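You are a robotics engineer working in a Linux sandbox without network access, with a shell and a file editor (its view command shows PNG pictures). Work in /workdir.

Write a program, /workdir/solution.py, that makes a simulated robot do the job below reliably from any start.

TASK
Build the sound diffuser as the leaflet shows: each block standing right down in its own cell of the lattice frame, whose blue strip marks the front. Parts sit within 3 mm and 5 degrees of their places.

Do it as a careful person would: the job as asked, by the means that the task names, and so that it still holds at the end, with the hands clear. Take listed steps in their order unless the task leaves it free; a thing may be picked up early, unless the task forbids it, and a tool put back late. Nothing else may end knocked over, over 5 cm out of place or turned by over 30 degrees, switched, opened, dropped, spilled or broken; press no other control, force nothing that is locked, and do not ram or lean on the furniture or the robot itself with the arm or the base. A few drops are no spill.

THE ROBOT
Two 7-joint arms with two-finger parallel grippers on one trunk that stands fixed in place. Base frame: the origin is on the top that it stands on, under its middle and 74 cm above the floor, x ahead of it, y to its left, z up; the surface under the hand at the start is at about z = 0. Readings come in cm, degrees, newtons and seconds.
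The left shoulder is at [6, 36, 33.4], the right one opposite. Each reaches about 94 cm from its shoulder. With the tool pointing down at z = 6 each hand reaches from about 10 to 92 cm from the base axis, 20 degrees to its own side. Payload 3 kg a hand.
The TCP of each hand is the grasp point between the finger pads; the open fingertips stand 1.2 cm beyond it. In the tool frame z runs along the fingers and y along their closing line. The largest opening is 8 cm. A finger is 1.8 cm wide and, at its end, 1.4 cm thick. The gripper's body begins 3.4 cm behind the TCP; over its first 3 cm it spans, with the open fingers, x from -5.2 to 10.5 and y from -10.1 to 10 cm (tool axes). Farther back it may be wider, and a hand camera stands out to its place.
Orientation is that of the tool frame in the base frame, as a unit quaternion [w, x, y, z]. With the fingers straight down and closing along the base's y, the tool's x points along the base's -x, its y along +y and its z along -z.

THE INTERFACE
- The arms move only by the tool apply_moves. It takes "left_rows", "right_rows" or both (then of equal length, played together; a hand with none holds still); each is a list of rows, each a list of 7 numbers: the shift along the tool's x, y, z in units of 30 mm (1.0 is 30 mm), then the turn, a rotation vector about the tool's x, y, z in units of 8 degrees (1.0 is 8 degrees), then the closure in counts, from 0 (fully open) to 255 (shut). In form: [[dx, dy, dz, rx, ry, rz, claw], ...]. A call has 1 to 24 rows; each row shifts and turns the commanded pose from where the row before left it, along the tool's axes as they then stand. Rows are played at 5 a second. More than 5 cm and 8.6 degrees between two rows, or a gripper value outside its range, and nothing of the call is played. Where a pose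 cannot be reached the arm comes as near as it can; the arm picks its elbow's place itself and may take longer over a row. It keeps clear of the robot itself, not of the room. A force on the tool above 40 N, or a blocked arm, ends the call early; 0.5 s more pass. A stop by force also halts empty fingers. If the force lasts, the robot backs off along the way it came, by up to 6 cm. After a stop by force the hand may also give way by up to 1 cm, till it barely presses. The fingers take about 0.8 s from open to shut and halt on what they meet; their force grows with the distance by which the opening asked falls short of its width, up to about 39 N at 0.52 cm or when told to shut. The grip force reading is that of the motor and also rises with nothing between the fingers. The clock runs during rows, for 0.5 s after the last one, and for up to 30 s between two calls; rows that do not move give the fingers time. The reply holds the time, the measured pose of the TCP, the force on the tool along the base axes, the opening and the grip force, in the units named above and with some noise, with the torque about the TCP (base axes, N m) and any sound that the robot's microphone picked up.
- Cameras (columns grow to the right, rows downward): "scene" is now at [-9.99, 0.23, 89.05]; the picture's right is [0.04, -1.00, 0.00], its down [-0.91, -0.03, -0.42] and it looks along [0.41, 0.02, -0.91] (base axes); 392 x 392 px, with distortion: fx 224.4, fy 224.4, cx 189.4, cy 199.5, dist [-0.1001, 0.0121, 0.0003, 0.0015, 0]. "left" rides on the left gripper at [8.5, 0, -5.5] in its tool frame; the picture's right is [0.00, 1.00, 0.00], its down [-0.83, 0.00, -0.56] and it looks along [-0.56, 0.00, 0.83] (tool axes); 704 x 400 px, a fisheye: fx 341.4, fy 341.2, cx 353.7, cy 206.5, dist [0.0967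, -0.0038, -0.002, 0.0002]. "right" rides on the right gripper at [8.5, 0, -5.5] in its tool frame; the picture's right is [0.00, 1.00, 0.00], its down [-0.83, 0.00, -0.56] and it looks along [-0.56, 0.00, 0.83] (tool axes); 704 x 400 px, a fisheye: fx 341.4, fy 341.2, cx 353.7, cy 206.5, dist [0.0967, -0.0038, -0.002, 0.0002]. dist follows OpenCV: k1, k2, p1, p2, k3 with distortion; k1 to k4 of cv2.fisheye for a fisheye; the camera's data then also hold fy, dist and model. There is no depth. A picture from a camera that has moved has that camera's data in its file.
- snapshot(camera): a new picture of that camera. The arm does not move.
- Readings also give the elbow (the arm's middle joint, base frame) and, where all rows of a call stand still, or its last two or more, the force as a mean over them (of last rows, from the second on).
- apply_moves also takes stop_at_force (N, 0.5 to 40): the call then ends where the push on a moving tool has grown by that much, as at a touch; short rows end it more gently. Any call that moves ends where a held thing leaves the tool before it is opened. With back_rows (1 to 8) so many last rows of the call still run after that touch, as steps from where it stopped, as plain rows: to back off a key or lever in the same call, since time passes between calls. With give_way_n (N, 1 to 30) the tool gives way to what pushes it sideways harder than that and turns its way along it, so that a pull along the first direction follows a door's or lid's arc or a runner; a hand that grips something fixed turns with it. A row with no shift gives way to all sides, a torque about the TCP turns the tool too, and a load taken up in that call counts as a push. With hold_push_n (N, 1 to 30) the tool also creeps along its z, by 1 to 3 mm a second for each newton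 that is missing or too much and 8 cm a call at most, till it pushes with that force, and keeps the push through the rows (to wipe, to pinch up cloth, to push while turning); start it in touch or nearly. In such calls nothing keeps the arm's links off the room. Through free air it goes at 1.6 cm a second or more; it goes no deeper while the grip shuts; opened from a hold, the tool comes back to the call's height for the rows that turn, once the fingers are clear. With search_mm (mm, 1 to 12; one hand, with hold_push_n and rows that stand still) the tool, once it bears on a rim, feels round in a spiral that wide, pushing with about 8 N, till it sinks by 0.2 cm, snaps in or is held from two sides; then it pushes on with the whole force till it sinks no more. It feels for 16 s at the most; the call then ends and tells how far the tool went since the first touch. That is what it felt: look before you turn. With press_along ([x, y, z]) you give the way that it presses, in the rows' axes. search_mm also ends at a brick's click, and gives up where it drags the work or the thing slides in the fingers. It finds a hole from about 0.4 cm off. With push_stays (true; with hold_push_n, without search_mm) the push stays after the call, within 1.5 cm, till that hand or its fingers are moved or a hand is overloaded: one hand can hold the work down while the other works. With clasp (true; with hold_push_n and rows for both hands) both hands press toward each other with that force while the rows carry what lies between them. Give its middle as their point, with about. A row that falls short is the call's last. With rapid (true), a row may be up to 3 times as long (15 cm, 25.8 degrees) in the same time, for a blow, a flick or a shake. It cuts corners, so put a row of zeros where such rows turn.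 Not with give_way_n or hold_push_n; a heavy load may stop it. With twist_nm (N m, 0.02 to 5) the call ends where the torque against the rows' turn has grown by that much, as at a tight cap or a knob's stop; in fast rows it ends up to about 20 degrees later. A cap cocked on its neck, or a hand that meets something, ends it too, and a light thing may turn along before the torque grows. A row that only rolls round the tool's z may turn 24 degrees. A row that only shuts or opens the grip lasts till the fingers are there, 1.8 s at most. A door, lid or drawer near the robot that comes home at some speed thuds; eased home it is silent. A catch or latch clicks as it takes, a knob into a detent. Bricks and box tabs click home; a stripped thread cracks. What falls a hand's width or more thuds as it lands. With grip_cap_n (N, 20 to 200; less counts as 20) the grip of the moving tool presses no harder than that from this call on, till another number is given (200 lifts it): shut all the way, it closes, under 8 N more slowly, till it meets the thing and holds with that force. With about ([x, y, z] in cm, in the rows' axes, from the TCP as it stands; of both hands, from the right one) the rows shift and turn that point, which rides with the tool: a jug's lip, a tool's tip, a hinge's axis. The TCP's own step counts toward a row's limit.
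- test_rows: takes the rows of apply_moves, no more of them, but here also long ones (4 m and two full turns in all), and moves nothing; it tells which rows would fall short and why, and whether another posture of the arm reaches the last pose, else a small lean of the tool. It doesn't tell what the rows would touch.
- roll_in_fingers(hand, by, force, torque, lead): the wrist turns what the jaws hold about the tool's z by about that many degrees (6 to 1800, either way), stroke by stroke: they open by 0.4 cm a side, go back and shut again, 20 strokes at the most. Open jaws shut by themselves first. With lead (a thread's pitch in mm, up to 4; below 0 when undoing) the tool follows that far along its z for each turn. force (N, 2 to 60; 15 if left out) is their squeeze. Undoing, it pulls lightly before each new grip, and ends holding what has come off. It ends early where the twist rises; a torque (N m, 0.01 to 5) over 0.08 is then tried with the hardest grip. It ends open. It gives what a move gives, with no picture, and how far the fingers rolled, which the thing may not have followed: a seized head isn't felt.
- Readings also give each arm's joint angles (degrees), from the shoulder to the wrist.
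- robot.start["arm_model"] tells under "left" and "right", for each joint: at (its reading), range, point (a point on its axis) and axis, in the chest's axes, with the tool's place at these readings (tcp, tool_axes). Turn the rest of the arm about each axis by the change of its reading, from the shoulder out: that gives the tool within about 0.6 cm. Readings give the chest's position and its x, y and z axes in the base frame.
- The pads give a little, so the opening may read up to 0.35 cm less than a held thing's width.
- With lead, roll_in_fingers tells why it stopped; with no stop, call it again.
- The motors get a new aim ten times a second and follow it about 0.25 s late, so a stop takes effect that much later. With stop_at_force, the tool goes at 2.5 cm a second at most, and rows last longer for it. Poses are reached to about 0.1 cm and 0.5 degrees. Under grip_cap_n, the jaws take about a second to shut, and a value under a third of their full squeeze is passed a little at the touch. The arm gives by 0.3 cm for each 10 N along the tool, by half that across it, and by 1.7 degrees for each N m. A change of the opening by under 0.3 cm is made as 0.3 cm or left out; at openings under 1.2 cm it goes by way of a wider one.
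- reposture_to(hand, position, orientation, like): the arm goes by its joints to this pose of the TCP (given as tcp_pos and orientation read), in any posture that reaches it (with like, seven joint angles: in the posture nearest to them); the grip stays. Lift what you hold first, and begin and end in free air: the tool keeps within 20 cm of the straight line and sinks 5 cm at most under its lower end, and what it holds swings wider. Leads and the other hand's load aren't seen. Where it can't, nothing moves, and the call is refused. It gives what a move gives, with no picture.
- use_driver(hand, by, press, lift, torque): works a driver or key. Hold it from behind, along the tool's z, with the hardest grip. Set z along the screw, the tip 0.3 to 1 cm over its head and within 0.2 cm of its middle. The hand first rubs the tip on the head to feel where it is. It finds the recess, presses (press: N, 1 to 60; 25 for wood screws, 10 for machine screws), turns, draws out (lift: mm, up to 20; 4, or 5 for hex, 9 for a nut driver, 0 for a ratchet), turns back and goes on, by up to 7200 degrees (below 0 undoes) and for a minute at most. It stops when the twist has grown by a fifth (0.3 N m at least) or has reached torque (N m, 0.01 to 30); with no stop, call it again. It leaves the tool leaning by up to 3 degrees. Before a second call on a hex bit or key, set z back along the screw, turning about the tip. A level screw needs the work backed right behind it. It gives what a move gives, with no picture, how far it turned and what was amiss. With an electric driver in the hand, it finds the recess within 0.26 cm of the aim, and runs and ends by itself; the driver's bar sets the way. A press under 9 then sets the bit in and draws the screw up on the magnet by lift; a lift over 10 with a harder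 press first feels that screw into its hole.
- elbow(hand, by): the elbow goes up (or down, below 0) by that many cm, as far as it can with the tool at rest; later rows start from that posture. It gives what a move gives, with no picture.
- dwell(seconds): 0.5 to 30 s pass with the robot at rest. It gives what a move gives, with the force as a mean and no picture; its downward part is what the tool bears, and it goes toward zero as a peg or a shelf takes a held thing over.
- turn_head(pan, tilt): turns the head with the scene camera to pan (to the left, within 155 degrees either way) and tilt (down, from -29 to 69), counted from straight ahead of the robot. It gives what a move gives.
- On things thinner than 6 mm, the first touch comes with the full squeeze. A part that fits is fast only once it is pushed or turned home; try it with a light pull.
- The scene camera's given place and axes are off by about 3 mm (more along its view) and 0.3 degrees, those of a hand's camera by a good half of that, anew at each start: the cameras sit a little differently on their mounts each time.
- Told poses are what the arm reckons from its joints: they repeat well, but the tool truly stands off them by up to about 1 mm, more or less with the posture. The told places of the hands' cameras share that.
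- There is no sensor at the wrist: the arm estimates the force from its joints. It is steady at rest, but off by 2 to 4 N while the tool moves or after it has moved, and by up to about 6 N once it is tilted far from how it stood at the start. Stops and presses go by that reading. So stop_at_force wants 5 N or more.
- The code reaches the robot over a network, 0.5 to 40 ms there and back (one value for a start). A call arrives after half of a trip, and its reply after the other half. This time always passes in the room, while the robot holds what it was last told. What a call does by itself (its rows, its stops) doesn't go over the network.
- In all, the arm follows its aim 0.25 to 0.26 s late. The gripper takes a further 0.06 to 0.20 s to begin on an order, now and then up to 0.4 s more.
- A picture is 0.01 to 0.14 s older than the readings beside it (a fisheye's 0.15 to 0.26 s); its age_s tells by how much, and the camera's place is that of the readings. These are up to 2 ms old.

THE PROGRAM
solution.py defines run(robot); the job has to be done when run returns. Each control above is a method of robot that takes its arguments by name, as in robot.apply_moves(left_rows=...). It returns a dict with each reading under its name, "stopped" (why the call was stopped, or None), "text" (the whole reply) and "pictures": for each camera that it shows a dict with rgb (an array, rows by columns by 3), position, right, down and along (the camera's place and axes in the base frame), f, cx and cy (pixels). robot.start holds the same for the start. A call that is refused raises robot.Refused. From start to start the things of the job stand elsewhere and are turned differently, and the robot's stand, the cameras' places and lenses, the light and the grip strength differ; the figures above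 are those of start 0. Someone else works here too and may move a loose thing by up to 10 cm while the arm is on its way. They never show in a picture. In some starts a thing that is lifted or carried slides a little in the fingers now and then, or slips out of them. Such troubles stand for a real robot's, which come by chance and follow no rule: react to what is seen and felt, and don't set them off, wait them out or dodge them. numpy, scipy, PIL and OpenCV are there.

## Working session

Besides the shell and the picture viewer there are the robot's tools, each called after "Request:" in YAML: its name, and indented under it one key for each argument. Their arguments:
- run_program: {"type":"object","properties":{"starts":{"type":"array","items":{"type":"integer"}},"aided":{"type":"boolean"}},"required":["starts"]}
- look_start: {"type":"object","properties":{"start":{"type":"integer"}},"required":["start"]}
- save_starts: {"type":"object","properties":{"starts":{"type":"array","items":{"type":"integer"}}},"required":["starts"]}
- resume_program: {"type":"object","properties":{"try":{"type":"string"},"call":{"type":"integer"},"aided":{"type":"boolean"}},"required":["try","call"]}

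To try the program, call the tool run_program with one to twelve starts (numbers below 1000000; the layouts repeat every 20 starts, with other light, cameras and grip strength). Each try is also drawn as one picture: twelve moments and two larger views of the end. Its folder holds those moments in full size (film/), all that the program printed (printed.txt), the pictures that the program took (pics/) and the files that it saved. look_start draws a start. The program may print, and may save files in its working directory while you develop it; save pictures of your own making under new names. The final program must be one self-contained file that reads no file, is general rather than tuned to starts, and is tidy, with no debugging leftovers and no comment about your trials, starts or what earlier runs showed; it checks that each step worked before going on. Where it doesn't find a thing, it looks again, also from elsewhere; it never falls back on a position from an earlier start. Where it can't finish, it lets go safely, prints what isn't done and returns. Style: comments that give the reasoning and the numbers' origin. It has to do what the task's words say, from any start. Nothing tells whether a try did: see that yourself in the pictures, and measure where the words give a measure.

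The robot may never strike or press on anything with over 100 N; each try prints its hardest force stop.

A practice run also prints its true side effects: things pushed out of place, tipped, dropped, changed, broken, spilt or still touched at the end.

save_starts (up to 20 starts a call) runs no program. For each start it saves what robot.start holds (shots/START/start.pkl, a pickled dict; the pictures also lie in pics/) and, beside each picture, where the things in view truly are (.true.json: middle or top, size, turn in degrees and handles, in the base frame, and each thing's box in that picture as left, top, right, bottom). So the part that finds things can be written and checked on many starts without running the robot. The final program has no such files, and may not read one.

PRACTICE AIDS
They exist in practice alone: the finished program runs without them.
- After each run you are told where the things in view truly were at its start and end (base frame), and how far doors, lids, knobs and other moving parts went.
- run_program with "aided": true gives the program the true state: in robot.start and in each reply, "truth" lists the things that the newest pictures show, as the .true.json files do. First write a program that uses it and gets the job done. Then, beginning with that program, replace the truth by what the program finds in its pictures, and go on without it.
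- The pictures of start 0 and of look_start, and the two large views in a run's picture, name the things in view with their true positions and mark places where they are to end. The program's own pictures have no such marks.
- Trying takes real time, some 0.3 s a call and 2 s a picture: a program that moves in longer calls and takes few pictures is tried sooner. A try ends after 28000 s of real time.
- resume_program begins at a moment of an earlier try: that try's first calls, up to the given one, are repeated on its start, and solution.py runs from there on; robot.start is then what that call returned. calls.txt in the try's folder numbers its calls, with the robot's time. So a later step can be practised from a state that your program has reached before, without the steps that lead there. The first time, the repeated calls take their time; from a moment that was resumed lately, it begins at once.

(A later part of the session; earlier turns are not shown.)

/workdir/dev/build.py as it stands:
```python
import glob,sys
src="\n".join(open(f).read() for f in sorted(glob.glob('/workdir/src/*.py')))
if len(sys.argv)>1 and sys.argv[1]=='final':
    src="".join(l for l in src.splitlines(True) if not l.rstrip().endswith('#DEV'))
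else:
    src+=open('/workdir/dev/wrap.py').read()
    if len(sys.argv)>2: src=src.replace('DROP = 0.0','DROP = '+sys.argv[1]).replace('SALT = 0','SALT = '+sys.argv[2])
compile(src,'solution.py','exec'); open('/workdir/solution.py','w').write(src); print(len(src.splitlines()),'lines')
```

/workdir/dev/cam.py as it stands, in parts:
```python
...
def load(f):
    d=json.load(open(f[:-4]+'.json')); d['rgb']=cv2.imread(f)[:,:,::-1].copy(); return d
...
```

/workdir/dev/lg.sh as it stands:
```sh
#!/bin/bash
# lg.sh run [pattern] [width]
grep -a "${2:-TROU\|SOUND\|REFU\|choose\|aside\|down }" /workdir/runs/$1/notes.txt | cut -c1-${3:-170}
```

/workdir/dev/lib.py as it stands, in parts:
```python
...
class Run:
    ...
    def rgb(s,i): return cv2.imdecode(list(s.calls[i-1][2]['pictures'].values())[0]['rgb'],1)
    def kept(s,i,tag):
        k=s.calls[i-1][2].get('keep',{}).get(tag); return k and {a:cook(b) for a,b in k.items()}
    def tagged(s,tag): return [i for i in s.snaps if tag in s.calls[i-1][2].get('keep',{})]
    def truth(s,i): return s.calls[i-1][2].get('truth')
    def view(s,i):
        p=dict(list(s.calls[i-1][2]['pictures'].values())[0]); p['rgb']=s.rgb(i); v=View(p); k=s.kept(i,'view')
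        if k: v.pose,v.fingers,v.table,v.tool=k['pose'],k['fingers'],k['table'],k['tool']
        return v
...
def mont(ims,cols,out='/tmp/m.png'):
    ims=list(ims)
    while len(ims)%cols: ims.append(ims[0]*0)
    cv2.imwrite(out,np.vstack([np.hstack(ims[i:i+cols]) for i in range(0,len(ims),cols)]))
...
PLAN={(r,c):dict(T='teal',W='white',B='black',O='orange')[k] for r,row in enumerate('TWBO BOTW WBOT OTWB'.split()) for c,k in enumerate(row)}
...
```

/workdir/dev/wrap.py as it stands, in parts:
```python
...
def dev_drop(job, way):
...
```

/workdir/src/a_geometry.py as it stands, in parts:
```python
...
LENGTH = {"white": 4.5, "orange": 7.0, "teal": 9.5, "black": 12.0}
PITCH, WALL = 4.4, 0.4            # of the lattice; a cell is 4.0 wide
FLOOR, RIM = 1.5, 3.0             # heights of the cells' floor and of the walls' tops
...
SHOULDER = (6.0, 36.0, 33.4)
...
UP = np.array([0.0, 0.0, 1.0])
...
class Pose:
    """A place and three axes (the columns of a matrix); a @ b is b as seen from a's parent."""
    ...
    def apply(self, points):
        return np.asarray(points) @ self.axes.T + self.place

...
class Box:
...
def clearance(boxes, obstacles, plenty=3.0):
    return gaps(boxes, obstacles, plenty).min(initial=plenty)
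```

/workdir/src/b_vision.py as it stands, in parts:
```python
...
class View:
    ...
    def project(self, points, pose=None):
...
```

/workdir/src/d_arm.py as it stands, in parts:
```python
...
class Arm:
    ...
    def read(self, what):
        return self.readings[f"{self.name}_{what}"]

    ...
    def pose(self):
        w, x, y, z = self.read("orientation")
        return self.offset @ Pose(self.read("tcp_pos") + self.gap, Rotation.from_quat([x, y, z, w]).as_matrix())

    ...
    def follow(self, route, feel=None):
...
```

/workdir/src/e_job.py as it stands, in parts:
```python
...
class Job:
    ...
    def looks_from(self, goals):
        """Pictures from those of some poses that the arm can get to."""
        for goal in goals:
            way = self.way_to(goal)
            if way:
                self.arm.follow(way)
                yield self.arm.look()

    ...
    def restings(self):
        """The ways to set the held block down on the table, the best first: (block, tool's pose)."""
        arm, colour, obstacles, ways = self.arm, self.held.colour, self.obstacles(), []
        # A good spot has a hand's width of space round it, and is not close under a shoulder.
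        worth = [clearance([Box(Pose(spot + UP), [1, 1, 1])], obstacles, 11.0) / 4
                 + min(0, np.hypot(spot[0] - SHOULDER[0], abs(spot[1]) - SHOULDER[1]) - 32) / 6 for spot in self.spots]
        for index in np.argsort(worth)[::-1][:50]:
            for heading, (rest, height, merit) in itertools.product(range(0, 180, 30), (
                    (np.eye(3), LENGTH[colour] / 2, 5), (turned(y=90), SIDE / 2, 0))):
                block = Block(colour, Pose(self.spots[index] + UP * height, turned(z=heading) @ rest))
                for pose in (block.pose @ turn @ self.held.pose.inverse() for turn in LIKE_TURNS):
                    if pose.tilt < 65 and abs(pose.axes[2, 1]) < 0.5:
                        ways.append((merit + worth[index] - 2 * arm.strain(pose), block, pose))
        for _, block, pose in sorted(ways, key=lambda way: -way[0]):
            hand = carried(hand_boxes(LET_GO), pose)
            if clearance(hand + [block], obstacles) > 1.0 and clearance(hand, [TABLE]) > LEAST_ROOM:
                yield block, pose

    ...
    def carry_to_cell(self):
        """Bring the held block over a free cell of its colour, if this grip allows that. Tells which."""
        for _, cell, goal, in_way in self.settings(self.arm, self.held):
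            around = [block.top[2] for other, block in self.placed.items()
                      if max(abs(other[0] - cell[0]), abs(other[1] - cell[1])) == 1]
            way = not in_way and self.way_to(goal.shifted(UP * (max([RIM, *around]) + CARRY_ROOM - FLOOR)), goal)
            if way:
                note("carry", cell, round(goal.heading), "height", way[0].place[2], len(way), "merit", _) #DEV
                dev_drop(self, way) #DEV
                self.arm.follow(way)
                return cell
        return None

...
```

```bash
cd /workdir && awk '$1>=393 && $1<=414' runs/019_start16/notes.txt | cut -c1-230 | head -24; awk '$1>=438 && $1<=446' runs/019_start16/notes.txt | cut -c1-230 | head -10;  awk '$1>=768' runs/019_start16/notes.txt | cut -c1-230 | head
```

```text
393  533.2 move right [16.06 24.85 33.  ] 0 err [-0.51 -0.16 -0.64] [-0.   -0.11  0.  ] [-0.5, 1.3, 0.9] 4.77 None
394  536.3 repose right [59.3, -10.8, 0.7, 126.9, -12.1, 85.9, -26.9] None
395  536.3 test every row is in reach
395  536.3 choose right white [ 8.16 -5.32  2.31] 3 tilt 48 depth 2.00 5.60 merit -3.07 ASIDE in_way 0 failed 0
396  537.5 grip 8.00 7.97 0.00 [-0.1, 1.5, -1.6] None
397  539.4 move right [29.93 -2.7  16.  ] 90 err [ 0.12 -0.79 -0.69] [-0.08  0.08 -0.02] [0.1, 1.1, -1.3] 7.97 None
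398  542.7 move right [11.26 -5.16 16.  ] 3 err [0.2  1.08 0.3 ] [-0.15  0.11 -0.09] [-1.4, 1.2, -0.6] 7.97 None
399  543.4 move right [11.26 -5.16 16.  ] 3 err [-0.8  -0.62  0.2 ] [ 0.22 -0.14 -0.12] [-1.9, 2.4, -1.3] 7.97 None
401  544.5 sight [ 0.38  0.4  -0.4 ] [-0.   -0.01  0.4 ] 0.81
402  545.5 grip 5.60 5.58 0.00 [-2.1, 2.2, -1.1] None
403  550.3 move right [11.3  -5.12  5.35] 3 err [0.14 0.11 0.18] [ 0.13 -0.13  0.14] [-0.9, -1.7, -2.0] 5.58 None
405  551.5 sight [-0.31 -0.62 -1.86] [-0.   -0.01 -0.15] 1.00
406  552.3 move right [10.9  -5.2   4.83] 3 err [-0.05  0.13 -0.23] [-0.41  0.38 -0.35] [0.2, 1.0, -2.2] 5.58 None
407  554.3 move right [ 8.17 -5.34  2.34] 3 err [ 0.07 -0.26  0.08] [ 0.25 -0.12 -0.01] [-0.5, -0.6, -2.6] 5.58 None
408  555.3 grip 0 3.75 28.30 [0.0, -0.6, -2.8] None
409  556.2 move right [11.27 -5.21  5.16] 3 err [0.29 0.4  0.32] [0.05 0.   0.1 ] [-1.6, 1.4, 1.0] 3.75 None
410  556.2 test right hand would fall short: row 20, 21, 22, 23, 24 (row 20: the arm would meet the other arm; short by 0.9 cm and 0.0 degrees; no clear posture reaches the last pose from here; it does with the tool 
411  556.2 test right hand would fall short: row 13, 14, 15, 16, 17, 18, 19, 20 (row 13: the arm would meet the other arm; short by 2.5 cm and 11.0 degrees; no clear posture reaches the last pose from here; it does w
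412  556.2 test right hand would fall short: row 14, 15, 16, 17, 18, 19, 20, 21 (row 14: the arm would meet the other arm; short by 3.2 cm and 11.0 degrees; no clear posture reaches the last pose from here; it does w
413  556.2 test right hand would fall short: row 13, 14, 15, 16, 17, 18, 19, 20 (row 13: the arm would meet the other arm; short by 4.0 cm and 12.0 degrees; no clear posture reaches the last pose from here)
414  556.2 test right hand would fall short: row 18, 19, 20, 21 (row 18: the arm is stretched; short by 2.7 cm and 0.0 degrees; no clear posture reaches the last pose from here)
438  556.2 test right hand would fall short: row 12, 13, 14, 15, 16, 17, 18, 19, 20 (row 12: the arm is stretched; short by 1.6 cm and 0.0 degrees; no clear posture reaches the last pose from here)
439  556.2 test right hand would fall short: row 12, 13, 14, 15, 16, 17, 18, 19, 20, 21, 22 (row 12: the arm is stretched; short by 2.1 cm and 2.0 degrees; no clear posture reaches the last pose from here)
439  556.2 TROUBLE there is no spot to set the block down
440  559.6 move right [11.3  -5.17  8.2 ] 3 err [-0.6  -0.49 -0.3 ] [0. 0. 0.] [-1.2, 0.9, -3.3] 3.75 None
442  560.7 measure  [-0.12  0.02  0.12] chg [ 0.57 -0.04 -0.52] [-0.23  2.34  0.2 ] 0.83
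443  560.7 test right hand would fall short: row 21, 22, 23, 24 (row 21: the arm would meet the other arm; short by 5.9 cm and 0.0 degrees; no clear posture reaches the last pose from here; it does with the tool turn
444  560.7 test right hand would fall short: row 13, 14, 15, 16, 17, 18, 19, 20 (row 13: the arm would meet the other arm; short by 1.6 cm and 7.0 degrees; no clear posture reaches the last pose from here; it does wi
445  560.7 test right hand would fall short: row 18, 19, 20, 21 (row 18: the arm would meet the other arm; short by 5.0 cm and 0.0 degrees; no clear posture reaches the last pose from here; it does with the tool turn
446  560.7 test right hand would fall short: row 12, 13, 14, 15, 16, 17, 18, 19 (row 12: the arm would meet the other arm; short by 3.0 cm and 9.0 degrees; no clear posture reaches the last pose from here)
768  624.2 test right hand would fall short: row 13, 14, 15, 16, 17, 18, 19, 20, 21 (row 13: the arm is stretched; short by 0.8 cm and 0.0 degrees; no clear posture reaches the last pose from here)
769  624.2 test right hand would fall short: row 8, 9, 10, 11, 12, 13, 14, 15, 16, 17, 18 (row 8: the arm is stretched; short by 1.8 cm and 2.0 degrees; no clear posture reaches the last pose from here)
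769  624.2 TROUBLE there is no spot to set the block down
770  639.9 move right [11.33 -5.18  1.2 ] 4 err [ 0.93  2.28 99.57] [0. 0. 0.] [-2.6, 0.8, -0.5] 3.75 None
771  644.4 move right [11.33 -5.18  1.2 ] 4 err [ 0.23 -0.06 11.17] [0. 0. 0.] [-3.0, 0.6, 1.1] 3.75 stopped in row 10 (right hand): the force on the tool changed by as much as was asked; the commanded pose now lies on the row's l
772  645.3 grip 4.80 4.77 0.00 [-3.0, 0.6, -0.4] None
773  646.2 move right [11.35 -5.2   6.81] 4 err [-0.22 -0.92 -0.1 ] [-0.04 -0.11 -0.1 ] [-1.7, 0.9, -1.7] 4.77 None
774  648.4 move right [11.33 -5.3  33.  ] 4 err [ 0.87 -0.37  0.97] [ 0.   -0.15 -0.  ] [-1.5, 1.6, -2.1] 4.77 None
775  650.7 repose right [60.3, -10.6, -0.1, 126.8, -12.0, 86.1, -26.6] None
```

```bash
cd /workdir && for r in 019_start7 019_start16 018_start4 018_start16; do echo $r; grep -a -B8 "TROUBLE the block slipped" runs/$r/notes.txt | grep -a "carry\|move\|TROU" | cut -c1-60,108-260 | awk '{print substr($0,1,150)}' | grep -a -B1 TROU | grep -av "TROU\|^--"; grep -a "choose\|slipped" runs/$r/notes.txt | grep -a -B1 slipped | grep -a choose | cut -c1-120; done; python3 - <<'E'
import pickle
for r,i in (('019_start7',574),('019_start7',671),('019_start16',96),('019_start16',188),('019_start16',343)):
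    st,C=pickle.load(open(f'/workdir/runs/{r}/calls.pkl','rb')); c=C[i-1]; h='left' if 'left_rows' in c[1] else 'right'
    print(r,i,len(c[1][h+'_rows']),C[i-2][2].get(h+'_tcp_pos'),c[2][h+'_tcp_pos'],c[2][h+'_grip_width'],str(c[2]['stopped'])[:110])
E
```

```text
019_start7
574  766.2 move right [42.46 25.87 14.32] 84 err [ 0.68 -0.6 0.00 stopped in row 2 (right hand): the held thing left the tool; the commanded pose is n
671  910.5 move left [ 52.61 -18.08  14.23] 8 err [-0.36 -0.0.00 stopped in row 2 (left hand): the held thing left the tool; the commanded pose is now
560  750.5 choose right black [42.46 25.76  6.05] 84 tilt 0 depth 2.00 5.60 merit 1.80 cell in_way 0 failed 0
657  893.6 choose left black [ 52.48 -17.96   6.02] 8 tilt 0 depth 2.00 5.60 merit 1.66 cell in_way 0 failed 0
019_start16
 96  132.6 move left [27.71  9.14 14.09] -90 err [ -9.77 -37 -1.7] 0.00 stopped in row 11 (left hand): the held thing left the tool; the commanded pos
188  251.3 move right [36.46  4.66 12.93] 90 err [-177.     1.0] 0.00 stopped in row 5 (right hand): the held thing left the tool; the commanded pose 
343  469.3 move right [18.61  9.13  9.56] 90 err [  0.5  156] 0.00 stopped in row 1 (right hand): the held thing left the tool; the commanded pose is 
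 79  109.4 choose left white [ 21.3  -18.72   2.24] 179 tilt 0 depth 1.00 5.60 merit 1.38 cell in_way 0 failed 0
171  228.8 choose right white [12.76  5.49  2.32] -144 tilt 12 depth 0.60 5.60 merit 0.40 cell in_way 0 failed 0
326  448.8 choose right white [18.74 25.47  2.32] 163 tilt 12 depth 1.00 5.60 merit 0.25 cell in_way 0 failed 0
018_start4
323  476.2 move right [32.32 24.49 18.52] -174 err [-0.62  0] 1.37 stopped in row 4 (right hand): the held thing left the tool; the commanded pose is 
588  855.3 move left [28.5   4.36 19.04] -90 err [  35.32 -1 -1.3] 0.00 stopped in row 8 (left hand): the held thing left the tool; the commanded pose
308  456.3 choose right orange [32.53 24.58  3.51] -172 tilt 12 depth 1.50 5.60 merit 1.26 cell in_way 0 failed 0
572  834.8 choose left teal [ 38.85 -25.05   4.86] 4 tilt 0 depth 2.00 5.60 merit 1.53 cell in_way 0 failed 0
018_start16
125  181.4 move right [27.68  9.14  9.5 ] 90 err [-32.35  -7] 0.00 stopped in row 13 (right hand): the held thing left the tool; the commanded pose is
109  157.9 choose right white [12.73  5.5   2.28] -144 tilt 12 depth 1.00 5.60 merit 0.92 cell in_way 0 failed 0
019_start7 574 2 [42.53, 25.95, 10.06] [42.61, 25.88, 14.22] 0.0 stopped in row 2 (right hand): the held thing left the tool; the commanded pose is now the measured one
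019_start7 671 2 [52.68, -18.0, 9.97] [52.64, -18.01, 14.19] 0.0 stopped in row 2 (left hand): the held thing left the tool; the commanded pose is now the measured one
019_start16 96 12 [21.33, -18.58, 13.97] [26.77, 5.44, 13.83] 0.0 stopped in row 11 (left hand): the held thing left the tool; the commanded pose is now the measured one
019_start16 188 16 [12.78, 5.43, 12.9] [18.85, 5.22, 12.9] 0.0 stopped in row 5 (right hand): the held thing left the tool; the commanded pose is now the measured one
019_start16 343 10 [18.67, 25.55, 9.53] [18.73, 24.87, 9.51] 0.0 stopped in row 1 (right hand): the held thing left the tool; the commanded pose is now the measured one
```

```bash
cd /workdir && cat > dev/sub.py <<'E'
def sub(fn,pairs):
    fn='/workdir/src/'+fn if '/' not in fn else fn
    s=open(fn).read()
    for a,b in pairs:
        assert s.count(a)==1,(fn,a[:70],s.count(a)); s=s.replace(a,b)
    open(fn,'w').write(s)
E
cat > dev/chk.py <<'E'
# python3 dev/chk.py 019 : per run: events and whether the truth last seen has all 16 in their cells
exec(open('/workdir/dev/lib.py').read())
import sys,os
for r in sorted(glob.glob(f'/workdir/runs/{sys.argv[1]}_*'),key=os.path.getmtime):
    R=Run(os.path.basename(r)); N=open(r+'/notes.txt').read(); out=''
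    if R.tagged('placed'):
        f=R.kept(R.tagged('placed')[-1],'placed')['frame']; T=[t for i in R.snaps[-4:] for t in (R.truth(i) or [])]; bad=[]
        for c,col in PLAN.items():
            p=f.apply([(1.5-c[0])*PITCH,(1.5-c[1])*PITCH,FLOOR+LENGTH[col]/2])
            if not any(t['name'].startswith(col) and np.hypot(*(p-t['centre'])[:2])<0.8 and abs(p[2]-t['centre'][2])<0.15 and min(t['tilt'],180-t['tilt'])<3 for t in T): bad.append((c,col[0]))
        out='ALL16' if not bad else f'BAD {len(bad)} {bad[:3]}'
    print(R.name,out,{k:N.count(k) for k in ('FAKEDROP','TROUBLE','slipped','SLID','aside','feel_in','UPSET','CRASH','passed its limit','blocked') if k in N})
E
python3 - <<'E'
exec(open('/workdir/dev/sub.py').read())
sub('e_job.py',[('''        # A good spot has a hand's width of space round it, and is not close under a shoulder.
        worth = [clearance([Box(Pose(spot + UP), [1, 1, 1])], obstacles, 11.0) / 4
                 + min(0, np.hypot(spot[0] - SHOULDER[0], abs(spot[1]) - SHOULDER[1]) - 32) / 6 for spot in self.spots]
''','''        # A good spot has a hand's width of space round it, and lies 32 to 55 cm out from the shoulder.
        worth = [clearance([Box(Pose(spot + UP), [1, 1, 1])], obstacles, 11.0) / 4
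                 - max(0, abs(np.hypot(*(spot - arm.shoulder)[:2]) - 43.5) - 11.5) / 5 for spot in self.spots]
'''),('''                    self.arm.follow(way)
                    return block''','''                    dev_drop(self, way) #DEV
                    self.arm.follow(way)
                    return block''')])
E
python3 dev/chk.py 019; python3 dev/build.py 0.25 1
```

```text
019_start16 BAD 14 [((0, 0), 't'), ((0, 2), 'b'), ((0, 3), 'o')] {'TROUBLE': 14, 'slipped': 3, 'aside': 1}
019_start1 ALL16 {'feel_in': 7}
019_start9 ALL16 {'feel_in': 6}
019_start6 ALL16 {'feel_in': 5}
019_start8 ALL16 {'feel_in': 7}
019_start7 ALL16 {'TROUBLE': 2, 'slipped': 2, 'feel_in': 7}
1474 lines
```

Request:
run_program:
  starts: [16,10,11,12]
  aided: true

```text
start 16: the program ran to its end; ended at 762 s after 563 calls; force stops 0; side effects: none; picture: runs/020_start16/film.png
truly, at the start (base frame, cm): white block middle [18.8, 25.4, 2.3], turned -107.0 degrees; white block middle [12.8, 5.5, 2.3], turned -54.0 degrees; white block middle [8.2, -5.3, 2.3], turned -86.0 degrees; white block middle [21.4, -18.7, 2.3], turned -92.0 degrees; orange block middle [26.4, 25.1, 3.5], turned -80.0 degrees; orange block middle [26.5, 18.9, 3.5], turned -100.0 degrees; orange block middle [27.2, -13.1, 3.5], turned -88.0 degrees; orange block middle [27.4, -24.1, 3.5], turned -105.0 degrees; teal block middle [34.2, 24.3, 4.8], turned -70.0 degrees; teal block middle [33.7, 18.2, 4.8], turned -94.0 degrees; teal block middle [34.1, -13.3, 4.8], turned -89.0 degrees; teal block middle [34.0, -24.2, 4.8], turned -73.0 degrees; black block middle [42.9, 27.9, 6.0], turned -120.0 degrees; black block middle [40.7, 20.8, 6.0], turned -83.0 degrees; black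 block middle [41.8, -13.3, 6.0], turned -86.0 degrees; black block middle [41.5, -23.2, 6.0], turned -70.0 degrees
truly, at the end (base frame, cm): white block middle [36.7, 4.8, 3.8], turned -180.0 degrees; white block middle [12.3, 1.7, 1.9], turned 42.0 degrees; white block middle [8.0, -5.5, 2.3], turned -81.0 degrees; white block middle [23.5, 0.4, 3.8], turned 0.0 degrees; orange block middle [51.5, -36.1, 1.9], turned 96.0 degrees; orange block middle [26.8, 14.8, 3.4], turned -140.0 degrees; orange block middle [27.2, -13.1, 3.5], turned -88.0 degrees; orange block middle [27.4, -24.1, 3.5], turned -105.0 degrees; teal block middle [34.2, 24.3, 4.8], turned -70.0 degrees; teal block middle [33.7, 18.2, 4.8], turned -94.0 degrees; teal block middle [34.1, -13.3, 4.8], turned -89.0 degrees; teal block middle [34.0, -24.2, 4.8], turned -73.0 degrees; black block middle [42.9, 27.9, 6.0], turned -120.0 degrees; black block middle [40.7, 20.8, 6.0], turned -83.0 degrees; black block middle [41.8, -13.3, 6.0], turned -86.0 degrees; black block middle [41.5, -23.2, 6.0], turned -70.0 degrees
Not done (no block could be brought to its cell). Blocks that are not in their cells: white, white, orange, orange, orange, orange, teal, teal, teal, teal, black, black, black, black.
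cpu 105 robot 762 calls 563 troubles 11 drops 3 slid 0

start 10: the program ran to its end; ended at 2265 s after 1547 calls; force stops 0; side effects: none; picture: runs/020_start10/film.png
truly, at the start (base frame, cm): white block middle [22.2, 28.6, 2.3], turned -106.0 degrees; white block middle [14.9, 16.6, 2.3], turned -73.0 degrees; white block middle [21.0, -13.9, 2.3], turned -89.0 degrees; white block middle [11.9, -17.2, 2.3], turned -106.0 degrees; orange block middle [29.7, 24.5, 3.5], turned -100.0 degrees; orange block middle [26.0, 18.4, 3.5], turned -83.0 degrees; orange block middle [28.7, -13.0, 3.5], turned -89.0 degrees; orange block middle [27.9, -19.3, 3.5], turned -80.0 degrees; teal block middle [36.3, 24.7, 4.8], turned -96.0 degrees; teal block middle [34.3, 18.1, 4.8], turned -92.0 degrees; teal block middle [34.9, -13.3, 4.8], turned -80.0 degrees; teal block middle [35.0, -23.2, 4.8], turned -89.0 degrees; black block middle [42.5, 27.8, 6.0], turned -72.0 degrees; black block middle [40.4, 18.7, 6.0], turned -76.0 degrees; black block middle [42.9, -12.9, 6.0], turned 32.0 degrees; black block middle [45.8, -22.2, 6.0], turned -116.0 degrees
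truly, at the end (base frame, cm): white block middle [23.5, 0.3, 3.8], turned 180.0 degrees; white block middle [36.6, 4.6, 3.8], turned 0.0 degrees; white block middle [27.9, 9.0, 3.8], turned 1.0 degrees; white block middle [32.2, -4.1, 3.8], turned 90.0 degrees; orange block middle [36.7, -4.1, 5.0], turned -90.0 degrees; orange block middle [27.9, 0.3, 5.0], turned -90.0 degrees; orange block middle [23.5, 9.1, 5.0], turned 0.0 degrees; orange block middle [32.3, 4.7, 5.0], turned -90.0 degrees; teal block middle [36.6, 9.0, 6.3], turned -90.0 degrees; teal block middle [23.4, 4.6, 6.3], turned 180.0 degrees; teal block middle [32.2, 0.2, 6.3], turned -90.0 degrees; teal block middle [27.8, -4.1, 6.3], turned 0.0 degrees; black block middle [44.7, 20.0, 1.9], turned -77.0 degrees; black block middle [23.4, -4.1, 7.5], turned 180.0 degrees; black block middle [27.9, 4.7, 7.5], turned 90.0 degrees; black block middle [36.6, 0.3, 7.5], turned 0.0 degrees
Not done (no block could be brought to its cell). Blocks that are not in their cells: black.
cpu 451 robot 2265 calls 1547 troubles 17 drops 5 slid 3

start 11: the program ran to its end; ended at 1452 s after 984 calls; force stops 0; side effects: none; picture: runs/020_start11/film.png
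truly, at the start (base frame, cm): white block middle [18.5, 16.7, 2.3], turned -77.0 degrees; white block middle [15.4, 8.9, 2.3], turned -78.0 degrees; white block middle [19.3, -16.7, 2.3], turned -76.0 degrees; white block middle [23.2, -26.4, 2.3], turned -108.0 degrees; orange block middle [33.0, 18.9, 3.5], turned -94.0 degrees; orange block middle [32.0, 13.2, 3.5], turned -85.0 degrees; orange block middle [30.6, -17.7, 3.5], turned -83.0 degrees; orange block middle [31.6, -26.8, 3.5], turned 152.0 degrees; teal block middle [45.5, 21.9, 4.8], turned -89.0 degrees; teal block middle [38.7, 15.2, 4.8], turned -88.0 degrees; teal block middle [41.4, -18.8, 4.8], turned -93.0 degrees; teal block middle [42.2, -25.3, 4.8], turned -112.0 degrees; black block middle [34.7, 26.5, 6.0], turned -117.0 degrees; black block middle [45.3, 12.5, 6.0], turned -102.0 degrees; black block middle [47.9, -17.6, 6.0], turned -86.0 degrees; black block middle [54.0, -22.4, 6.0], turned -96.0 degrees
truly, at the end (base frame, cm): white block middle [28.5, -4.7, 3.8], turned -90.0 degrees; white block middle [41.6, -0.3, 3.8], turned -90.0 degrees; white block middle [37.2, -9.1, 3.8], turned 90.0 degrees; white block middle [32.8, 4.1, 3.8], turned -90.0 degrees; orange block middle [41.7, -9.1, 5.0], turned 180.0 degrees; orange block middle [37.3, -0.3, 5.0], turned -180.0 degrees; orange block middle [28.5, 4.1, 5.0], turned -90.0 degrees; orange block middle [32.9, -4.7, 5.0], turned 90.0 degrees; teal block middle [37.2, -4.7, 6.3], turned -90.0 degrees; teal block middle [41.6, 4.1, 6.3], turned -180.0 degrees; teal block middle [32.8, -9.2, 6.3], turned 0.0 degrees; teal block middle [28.5, -0.3, 6.3], turned -90.0 degrees; black block middle [41.7, -4.8, 7.5], turned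 89.0 degrees; black block middle [32.8, -0.3, 7.5], turned 0.0 degrees; black block middle [28.4, -9.1, 7.5], turned 180.0 degrees; black block middle [48.2, -5.2, 2.6], turned 16.0 degrees
Not done (no block could be brought to its cell). Blocks that are not in their cells: black.
cpu 264 robot 1451 calls 984 troubles 10 drops 3 slid 0

start 12: the program ran to its end; ended at 2330 s after 1606 calls; force stops 0; side effects: none; picture: runs/020_start12/film.png
truly, at the start (base frame, cm): white block middle [13.9, 10.6, 2.3], turned -99.0 degrees; white block middle [23.8, 12.4, 2.3], turned -74.0 degrees; white block middle [23.9, -17.9, 2.3], turned -73.0 degrees; white block middle [19.7, -26.7, 2.3], turned -117.0 degrees; orange block middle [33.4, 24.6, 3.5], turned -85.0 degrees; orange block middle [31.0, 15.9, 3.5], turned -80.0 degrees; orange block middle [30.9, -17.8, 3.5], turned -90.0 degrees; orange block middle [31.5, -27.7, 3.5], turned -107.0 degrees; teal block middle [40.5, 22.4, 4.8], turned -94.0 degrees; teal block middle [38.2, 14.7, 4.8], turned -84.0 degrees; teal block middle [40.3, -18.8, 4.8], turned -94.0 degrees; teal block middle [38.2, -24.7, 4.8], turned -100.0 degrees; black block middle [51.1, 21.4, 6.0], turned -73.0 degrees; black block middle [46.0, 12.4, 6.0], turned -85.0 degrees; black block middle [46.6, -18.1, 6.0], turned -91.0 degrees; black block middle [46.1, -27.8, 6.0], turned -85.0 degrees
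truly, at the end (base frame, cm): white block middle [28.3, -4.7, 3.8], turned -180.0 degrees; white block middle [32.8, 4.1, 3.8], turned -180.0 degrees; white block middle [37.1, -9.1, 3.8], turned -90.0 degrees; orange block middle [37.2, -0.3, 5.0], turned 90.0 degrees; orange block middle [28.4, 4.1, 5.0], turned -90.0 degrees; orange block middle [32.7, -4.8, 5.0], turned 90.0 degrees; orange block middle [41.5, -9.1, 5.0], turned 90.0 degrees; teal block middle [41.5, 4.1, 6.3], turned 0.0 degrees; teal block middle [32.7, -9.1, 6.3], turned 0.0 degrees; teal block middle [37.2, -4.8, 6.3], turned 0.0 degrees; teal block middle [28.4, -0.3, 6.3], turned -91.0 degrees; black block middle [37.2, 4.0, 7.5], turned -90.0 degrees; black block middle [32.7, -0.3, 7.5], turned 0.0 degrees; black block middle [28.3, -9.1, 7.5], turned 0.0 degrees; black block middle [41.6, -4.7, 7.5], turned 89.0 degrees; lattice frame middle [34.5, -2.5, 1.8], turned -90.0 degrees
cpu 405 robot 2330 calls 1606 troubles 9 drops 8 slid 0
```

```bash
cd /workdir; python3 dev/chk.py 020; P="TROU\|SOUND\|REFU\|ASIDE\|aside\|down \|hunt\|gone\|SLID\|FAKE\|UPSET"; dev/lg.sh 020_start16 "$P" 130 | tail -22; echo; dev/lg.sh 020_start11 "$P" 130 | tail -12
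```

```text
020_start16 BAD 14 [((0, 0), 't'), ((0, 2), 'b'), ((0, 3), 'o')] {'FAKEDROP': 3, 'TROUBLE': 11, 'slipped': 1, 'aside': 4, 'feel_in': 2}
020_start11 BAD 1 [((1, 0), 'b')] {'FAKEDROP': 3, 'TROUBLE': 10, 'aside': 2, 'feel_in': 5}
020_start10 BAD 1 [((1, 0), 'b')] {'FAKEDROP': 5, 'TROUBLE': 17, 'slipped': 4, 'SLID': 3, 'aside': 11, 'feel_in': 4}
020_start12 ALL16 {'FAKEDROP': 8, 'TROUBLE': 9, 'aside': 16, 'feel_in': 7, 'blocked': 1}
217  309.6 TROUBLE stopped in row 1 (right hand): the force on the tool changed by as much as was asked; the commanded pose now li
221  311.4 aside [ 48.  -36.    3.5] 0 30 1 failed 0
223  315.5 FAKEDROP orange [ 47.95 -35.89   3.05]
226  319.0 TROUBLE fake slip
268  371.6 hunt orange [ 50. -36.   4.] [ 51.38 -36.19   2.02] lean 89.99 q 0.77 3
273  386.7 choose right orange [26.46 18.79  3.65] 171 tilt 12 depth 2.00 5.60 merit -1.12 ASIDE in_way 0 failed 0
288  406.4 aside [12.  12.   3.5] 0 120 12 failed 0
290  408.7 FAKEDROP orange [22.29 16.86  6.02]
293  412.2 TROUBLE fake slip
351  483.5 hunt orange [26. 15.  4.] [26.62 14.62  3.48] lean 70.20 q 0.69 3
394  547.5 choose right white [12.46 -3.64  1.82] 161 tilt 5 depth 1.50 5.60 merit -4.41 ASIDE in_way 0 failed 0
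409  567.5 aside [12.   9.   1.9] 90 90 6 failed 0
411  570.3 FAKEDROP white [13.6  -0.04 15.44]
412  571.4 SOUND ['heard: thud']
414  573.9 TROUBLE fake slip
453  616.5 hunt white [12.  2.  4.] [12.3   1.6   1.89] lean 89.41 q 0.61 3
453  616.5 TROUBLE no white block can be taken
472  652.3 TROUBLE no white block can be taken
490  673.2 TROUBLE no white block can be taken
508  695.2 TROUBLE no white block can be taken
526  716.4 TROUBLE no white block can be taken
544  739.1 TROUBLE no white block can be taken

728 1089.4 SOUND ['heard: thud']
730 1091.9 TROUBLE fake slip
787 1165.1 hunt black [44. -3. 13.] [43.59 -4.45  6.37] lean 4.15 q 0.20 3
787 1165.1 hunt black [46. -3.  8.] [47.   -5.78  6.75] lean 51.88 q 0.19 3
787 1165.1 hunt black [47. -8.  8.] [48.2  -5.    2.65] lean 89.93 q 0.59 3
855 1303.4 TROUBLE no black block can be taken
875 1326.1 TROUBLE no black block can be taken
893 1346.9 TROUBLE no black block can be taken
911 1366.2 TROUBLE no black block can be taken
929 1386.7 TROUBLE no black block can be taken
947 1408.0 TROUBLE no black block can be taken
965 1429.1 TROUBLE no black block can be taken
```

```bash
cd /workdir && P="TROU\|SOUND\|REFU\|ASIDE\|aside\|down \|hunt\|gone\|SLID\|FAKE\|UPSET"; dev/lg.sh 020_start10 "$P" 150 | head -60
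```

```text
131  179.8 TROUBLE the block slipped out of the fingers
169  222.7 hunt white [ 21. -14.   6.] [ 20.97 -13.6    2.53] lean 3.10 q 0.00 3
199  261.7 hunt white [ 12. -20.   4.] [ 11.5  -20.61   1.97] lean 89.40 q 0.57 3
274  378.9 choose left white [ 11.5  -20.61   1.97] -123 tilt 29 depth 1.50 5.60 merit -3.53 ASIDE in_way 0 failed 0
289  397.8 aside [36.   39.    2.25] 0 30 60 failed 0
297  414.2 down [ 0.07 -0.06 -0.1 ]
322  445.9 FAKEDROP white [31.17 -2.01 14.97]
323  447.0 SOUND ['heard: thud']
325  449.4 TROUBLE fake slip
363  492.5 hunt white [33. -5.  7.] [32.76 -4.42  4.88] lean 34.74 q 0.59 3
369  512.7 choose left black [ 42.96 -12.8    6.07] -57 tilt 0 depth 2.00 5.60 merit -0.71 ASIDE in_way 0 failed 0
384  531.2 aside [39. 39.  6.] 0 -30 0 failed 0
386  536.9 FAKEDROP black [38.99 39.01  8.81]
387  538.1 SOUND ['heard: thud']
389  540.1 TROUBLE fake slip
392  542.0 measure SLID [0.18 0.   6.85] chg [ 1.96  0.75 28.71] [0.01 0.04 0.19] 0.71
393  542.0 aside [39. 39.  6.] 0 -30 0 failed 0
394  546.0 FAKEDROP black [38.9  39.06  2.99]
397  549.7 TROUBLE fake slip
418  573.1 gone black [42.68 28.01  6.01] 0.05
455  623.2 hunt black [42. 24.  6.] [41.25 20.86  6.6 ] lean 17.15 q 0.00 3
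455  623.2 hunt black [40. 23. 12.] [41.09 20.09  6.55] lean 10.55 q 0.00 3
455  623.2 hunt black [42. 36.  1.] [41.08 32.45  2.01] lean 88.68 q 0.66 3
455  623.2 hunt black [42. 24.  6.] [44.79 20.17  2.07] lean 88.99 q 0.67 3
460  657.5 choose left teal [ 34.96 -13.07   4.92] -170 tilt 0 depth 2.00 5.60 merit -0.73 ASIDE in_way 0 failed 0
475  676.5 aside [ 12.   -12.     4.75] 0 -120 0 failed 0
482  688.4 down [-0.06 -0.03  0.11]
504  714.5 aside [45.    6.    2.25] 0 0 0 failed 0
506  721.1 TROUBLE the block slipped out of the fingers
546  767.5 hunt white [52. -8. 10.] [55.5  -8.22  8.75] lean 52.29 q 0.23 3
565  802.8 hunt white [45.  3.  4.] [45.06  2.89  2.33] lean 0.75 q 0.69 3
762 1136.6 FAKEDROP teal [26.79  0.84 11.47]
765 1140.0 TROUBLE fake slip
786 1162.6 gone teal [34.48 18.27  4.85] 0.10
802 1180.8 hunt teal [28. 12.  9.] [28.84 14.05  5.42] lean 34.72 q 0.70 3
819 1226.2 hunt teal [34. 19.  9.] [34.34 19.04  4.87] lean 0.23 q 0.71 3
924 1377.5 choose right teal [28.84 14.05  5.42] 90 tilt 23 depth 1.50 5.60 merit -2.21 ASIDE in_way 0 failed 0
939 1393.0 aside [ 48.   -36.     4.75] 0 -60 36 failed 0
947 1410.2 down [ 0.12 -0.04  0.02]
976 1443.7 measure SLID [-0.04 -0.01  4.55] chg [-0.21 -0.01  4.81] [-0.25  1.2   0.1 ] 0.77
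1002 1482.3 TROUBLE the block slipped out of the fingers
1042 1530.4 hunt black [ 49. -18.   2.] [ 48.59 -17.25   1.92] lean 89.86 q 0.66 3
1084 1603.3 choose left black [41.11 32.42  2.01] -87 tilt 29 depth 1.50 5.60 merit -3.00 ASIDE in_way 0 failed 0
1099 1623.0 aside [36. 39.  6.] 0 -60 60 failed 0
1104 1629.9 measure SLID [-2.42 -0.02  4.67] chg [11.19  0.17 17.32] [-0.09 20.98  0.26] 0.84
1105 1629.9 aside [36. 39.  6.] 0 -30 39 failed 0
1110 1639.3 down [ 0.1   0.06 -0.41]
1111 1640.3 SOUND ['heard: thud']
1114 1642.3 TROUBLE the block did not stay where it was set down
1152 1687.4 hunt black [35. 40.  4.] [33.18 40.86  2.04] lean 89.91 q 0.72 3
1155 1704.0 choose left black [33.18 40.86  2.04] -30 tilt 30 depth 1.50 5.60 merit -3.00 ASIDE in_way 0 failed 0
1170 1722.9 aside [36. 39.  6.] 0 -90 60 failed 0
1172 1726.0 TROUBLE the block slipped out of the fingers
1212 1773.5 hunt black [38. 35.  4.] [33.88 35.73  2.05] lean 88.69 q 0.72 3
1215 1791.3 choose left black [33.88 35.73  2.05] -9 tilt 29 depth 1.50 5.60 merit -3.03 ASIDE in_way 0 failed 0
1230 1810.7 aside [36. 39.  6.] 0 -90 60 failed 0
1237 1826.0 down [-0.05 -0.05  0.11]
1261 1857.1 FAKEDROP black [36.33 22.21 14.03]
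1264 1860.7 TROUBLE fake slip
1319 1930.4 hunt black [44. 20.  7.] [40.98 20.88  2.8 ] lean 80.54 q 0.00 3
```

```bash
cd /workdir && P="TROU\|SOUND\|REFU\|ASIDE\|aside\|down \|hunt\|gone\|SLID\|FAKE\|UPSET"; dev/lg.sh 020_start10 "$P" 150 | tail -n +61 | head -12; echo; dev/lg.sh 020_start12 "TROU\|SOUND\|REFU\|FAKE\|hunt" 150 | head -40; awk '$1>=787 && $1<=855' runs/020_start11/notes.txt | grep -a test | sed 's/.*(row [0-9]*: //' | cut -d';' -f1 | sort | uniq -c;  awk '$1>=205 && $1<=217' runs/020_start16/notes.txt | cut -c1-200 | tail -5
```

```text
1319 1930.4 hunt black [37. 21.  6.] [36.34 21.96  6.12] lean 0.16 q 0.61 3
1357 2011.2 choose left black [ 48.53 -17.27   2.03] -112 tilt 42 depth 1.50 5.60 merit -3.52 ASIDE in_way 0 failed 0
1372 2031.0 aside [36. 39.  6.] 0 -90 48 failed 0
1380 2048.7 down [ 0.04 -0.09  0.15]
1419 2118.3 TROUBLE no black block can be taken
1438 2141.3 TROUBLE no black block can be taken
1456 2161.0 TROUBLE no black block can be taken
1474 2181.6 TROUBLE no black block can be taken
1492 2203.4 TROUBLE no black block can be taken
1510 2223.5 TROUBLE no black block can be taken
1528 2243.9 TROUBLE no black block can be taken

219  298.2 FAKEDROP white [ 23.52 -14.82   9.  ]
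222  301.6 TROUBLE fake slip
260  345.4 hunt white [28. -5.  8.] [28.28 -4.69  4.07] lean 3.50 q 0.00 3
260  345.4 hunt white [ 19. -11.   4.] [ 18.32 -10.61   1.98] lean 89.43 q 0.66 3
289  399.9 FAKEDROP orange [36.62 19.96 13.3 ]
290  401.0 SOUND ['heard: thud']
292  403.2 TROUBLE fake slip
332  450.6 hunt orange [33. 25.  9.] [33.17 24.61  3.69] lean 0.86 q 0.00 3
366  481.3 hunt orange [13. 24.  3.] [11.45 23.9   1.9 ] lean 88.74 q 0.69 2
570  787.1 SOUND ['the left forearm leant on something, up to 45 N', 'hardest press of base, trunk or arm so far: 44 N']
571  788.0 SOUND ['the left forearm leant on something, up to 15 N', 'hardest press of base, trunk or arm so far: 44 N']
572  789.0 SOUND ['the left forearm leant on something, up to 15 N', 'hardest press of base, trunk or arm so far: 44 N']
573  790.1 SOUND ['hardest press of base, trunk or arm so far: 44 N']
574  790.1 TROUBLE the block did not stay where it was set down
575  792.0 SOUND ['hardest press of base, trunk or arm so far: 44 N']
576  793.1 SOUND ['hardest press of base, trunk or arm so far: 44 N']
577  795.4 SOUND ['hardest press of base, trunk or arm so far: 44 N']
578  796.5 SOUND ['hardest press of base, trunk or arm so far: 44 N']
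581  798.3 SOUND ['hardest press of base, trunk or arm so far: 44 N']
582  799.0 SOUND ['hardest press of base, trunk or arm so far: 44 N']
583  800.1 SOUND ['hardest press of base, trunk or arm so far: 44 N']
585  801.8 SOUND ['hardest press of base, trunk or arm so far: 44 N']
586  804.4 SOUND ['hardest press of base, trunk or arm so far: 44 N']
587  807.5 SOUND ['hardest press of base, trunk or arm so far: 44 N']
588  808.6 SOUND ['hardest press of base, trunk or arm so far: 44 N']
591  811.1 SOUND ['hardest press of base, trunk or arm so far: 44 N']
592  811.8 SOUND ['hardest press of base, trunk or arm so far: 44 N']
593  812.9 SOUND ['hardest press of base, trunk or arm so far: 44 N']
595  815.2 SOUND ['hardest press of base, trunk or arm so far: 44 N']
596  817.6 SOUND ['hardest press of base, trunk or arm so far: 44 N']
597  820.1 SOUND ['hardest press of base, trunk or arm so far: 44 N']
599  821.5 SOUND ['hardest press of base, trunk or arm so far: 44 N']
600  824.8 SOUND ['hardest press of base, trunk or arm so far: 44 N']
601  825.5 SOUND ['hardest press of base, trunk or arm so far: 44 N']
602  826.6 SOUND ['hardest press of base, trunk or arm so far: 44 N']
605  829.6 SOUND ['hardest press of base, trunk or arm so far: 44 N']
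606  830.3 SOUND ['hardest press of base, trunk or arm so far: 44 N']
607  831.4 SOUND ['hardest press of base, trunk or arm so far: 44 N']
610  834.4 SOUND ['hardest press of base, trunk or arm so far: 44 N']
611  835.1 SOUND ['hardest press of base, trunk or arm so far: 44 N']
      1 791 1199.8 test every row is in reach
      1 806 1215.2 test every row is in reach
      1 823 1243.3 test every row is in reach
      1 838 1260.1 test every row is in reach
213  303.8 move right [ 47.98 -35.95  21.38] 30 err [ 0.88 -0.11 -1.1 ] [0.25 0.21 0.16] [1.5, 0.9, -0.4] 3.78 None
214  305.1 move right [ 47.98 -35.95   9.38] 30 err [-0.53  0.11 -0.79] [-0.11  0.23 -0.45] [0.9, -1.1, 2.0] 3.78 None
216  306.2 measure  [-0.05 -0.01  2.84] chg [-0.36  0.57 -0.48] [ 0.28 -0.33  0.17] 0.83
217  309.6 move right [ 48.   -36.02   8.34] 30 err [-0.37  0.1   7.28] [-0.1  -0.06 -0.  ] [0.5, 0.9, 0.6] 3.78 stopped in row 1 (right hand): the force on the tool changed by as much as was asked; t
217  309.6 TROUBLE stopped in row 1 (right hand): the force on the tool changed by as much as was asked; the commanded pose now lies on the row's line, as far along as the tool got
```

```bash
cd /workdir && python3 - <<'E'
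exec(open('/workdir/dev/lib.py').read())
ims=[]
for r,lo,hi,pt in (('020_start11',731,787,[48,-5,3]),('020_start16',415,453,[11,0,3]),('020_start10',1265,1340,[44.7,20,2])):
    R=Run(r); S=[i for i in R.snaps if lo<=i<=hi]; S.sort(key=lambda i:np.linalg.norm(R.view(i).pose.place-pt)); 
    for i in S[:3]:
        v=R.view(i); im=np.ascontiguousarray(R.rgb(i)[...,::-1]); p=v.project(np.array(pt,float)).astype(int); im=cv2.copyMakeBorder(im,150,150,200,200,0)[p[1]:p[1]+300,p[0]:p[0]+400]
        im=cv2.resize(im,None,fx=1.2,fy=1.2); cv2.putText(im,f'{r[4:]} {i}',(3,14),0,0.5,(0,255,255),1); ims.append(im)
mont(ims,3)
E
```

```text
(no output)
```

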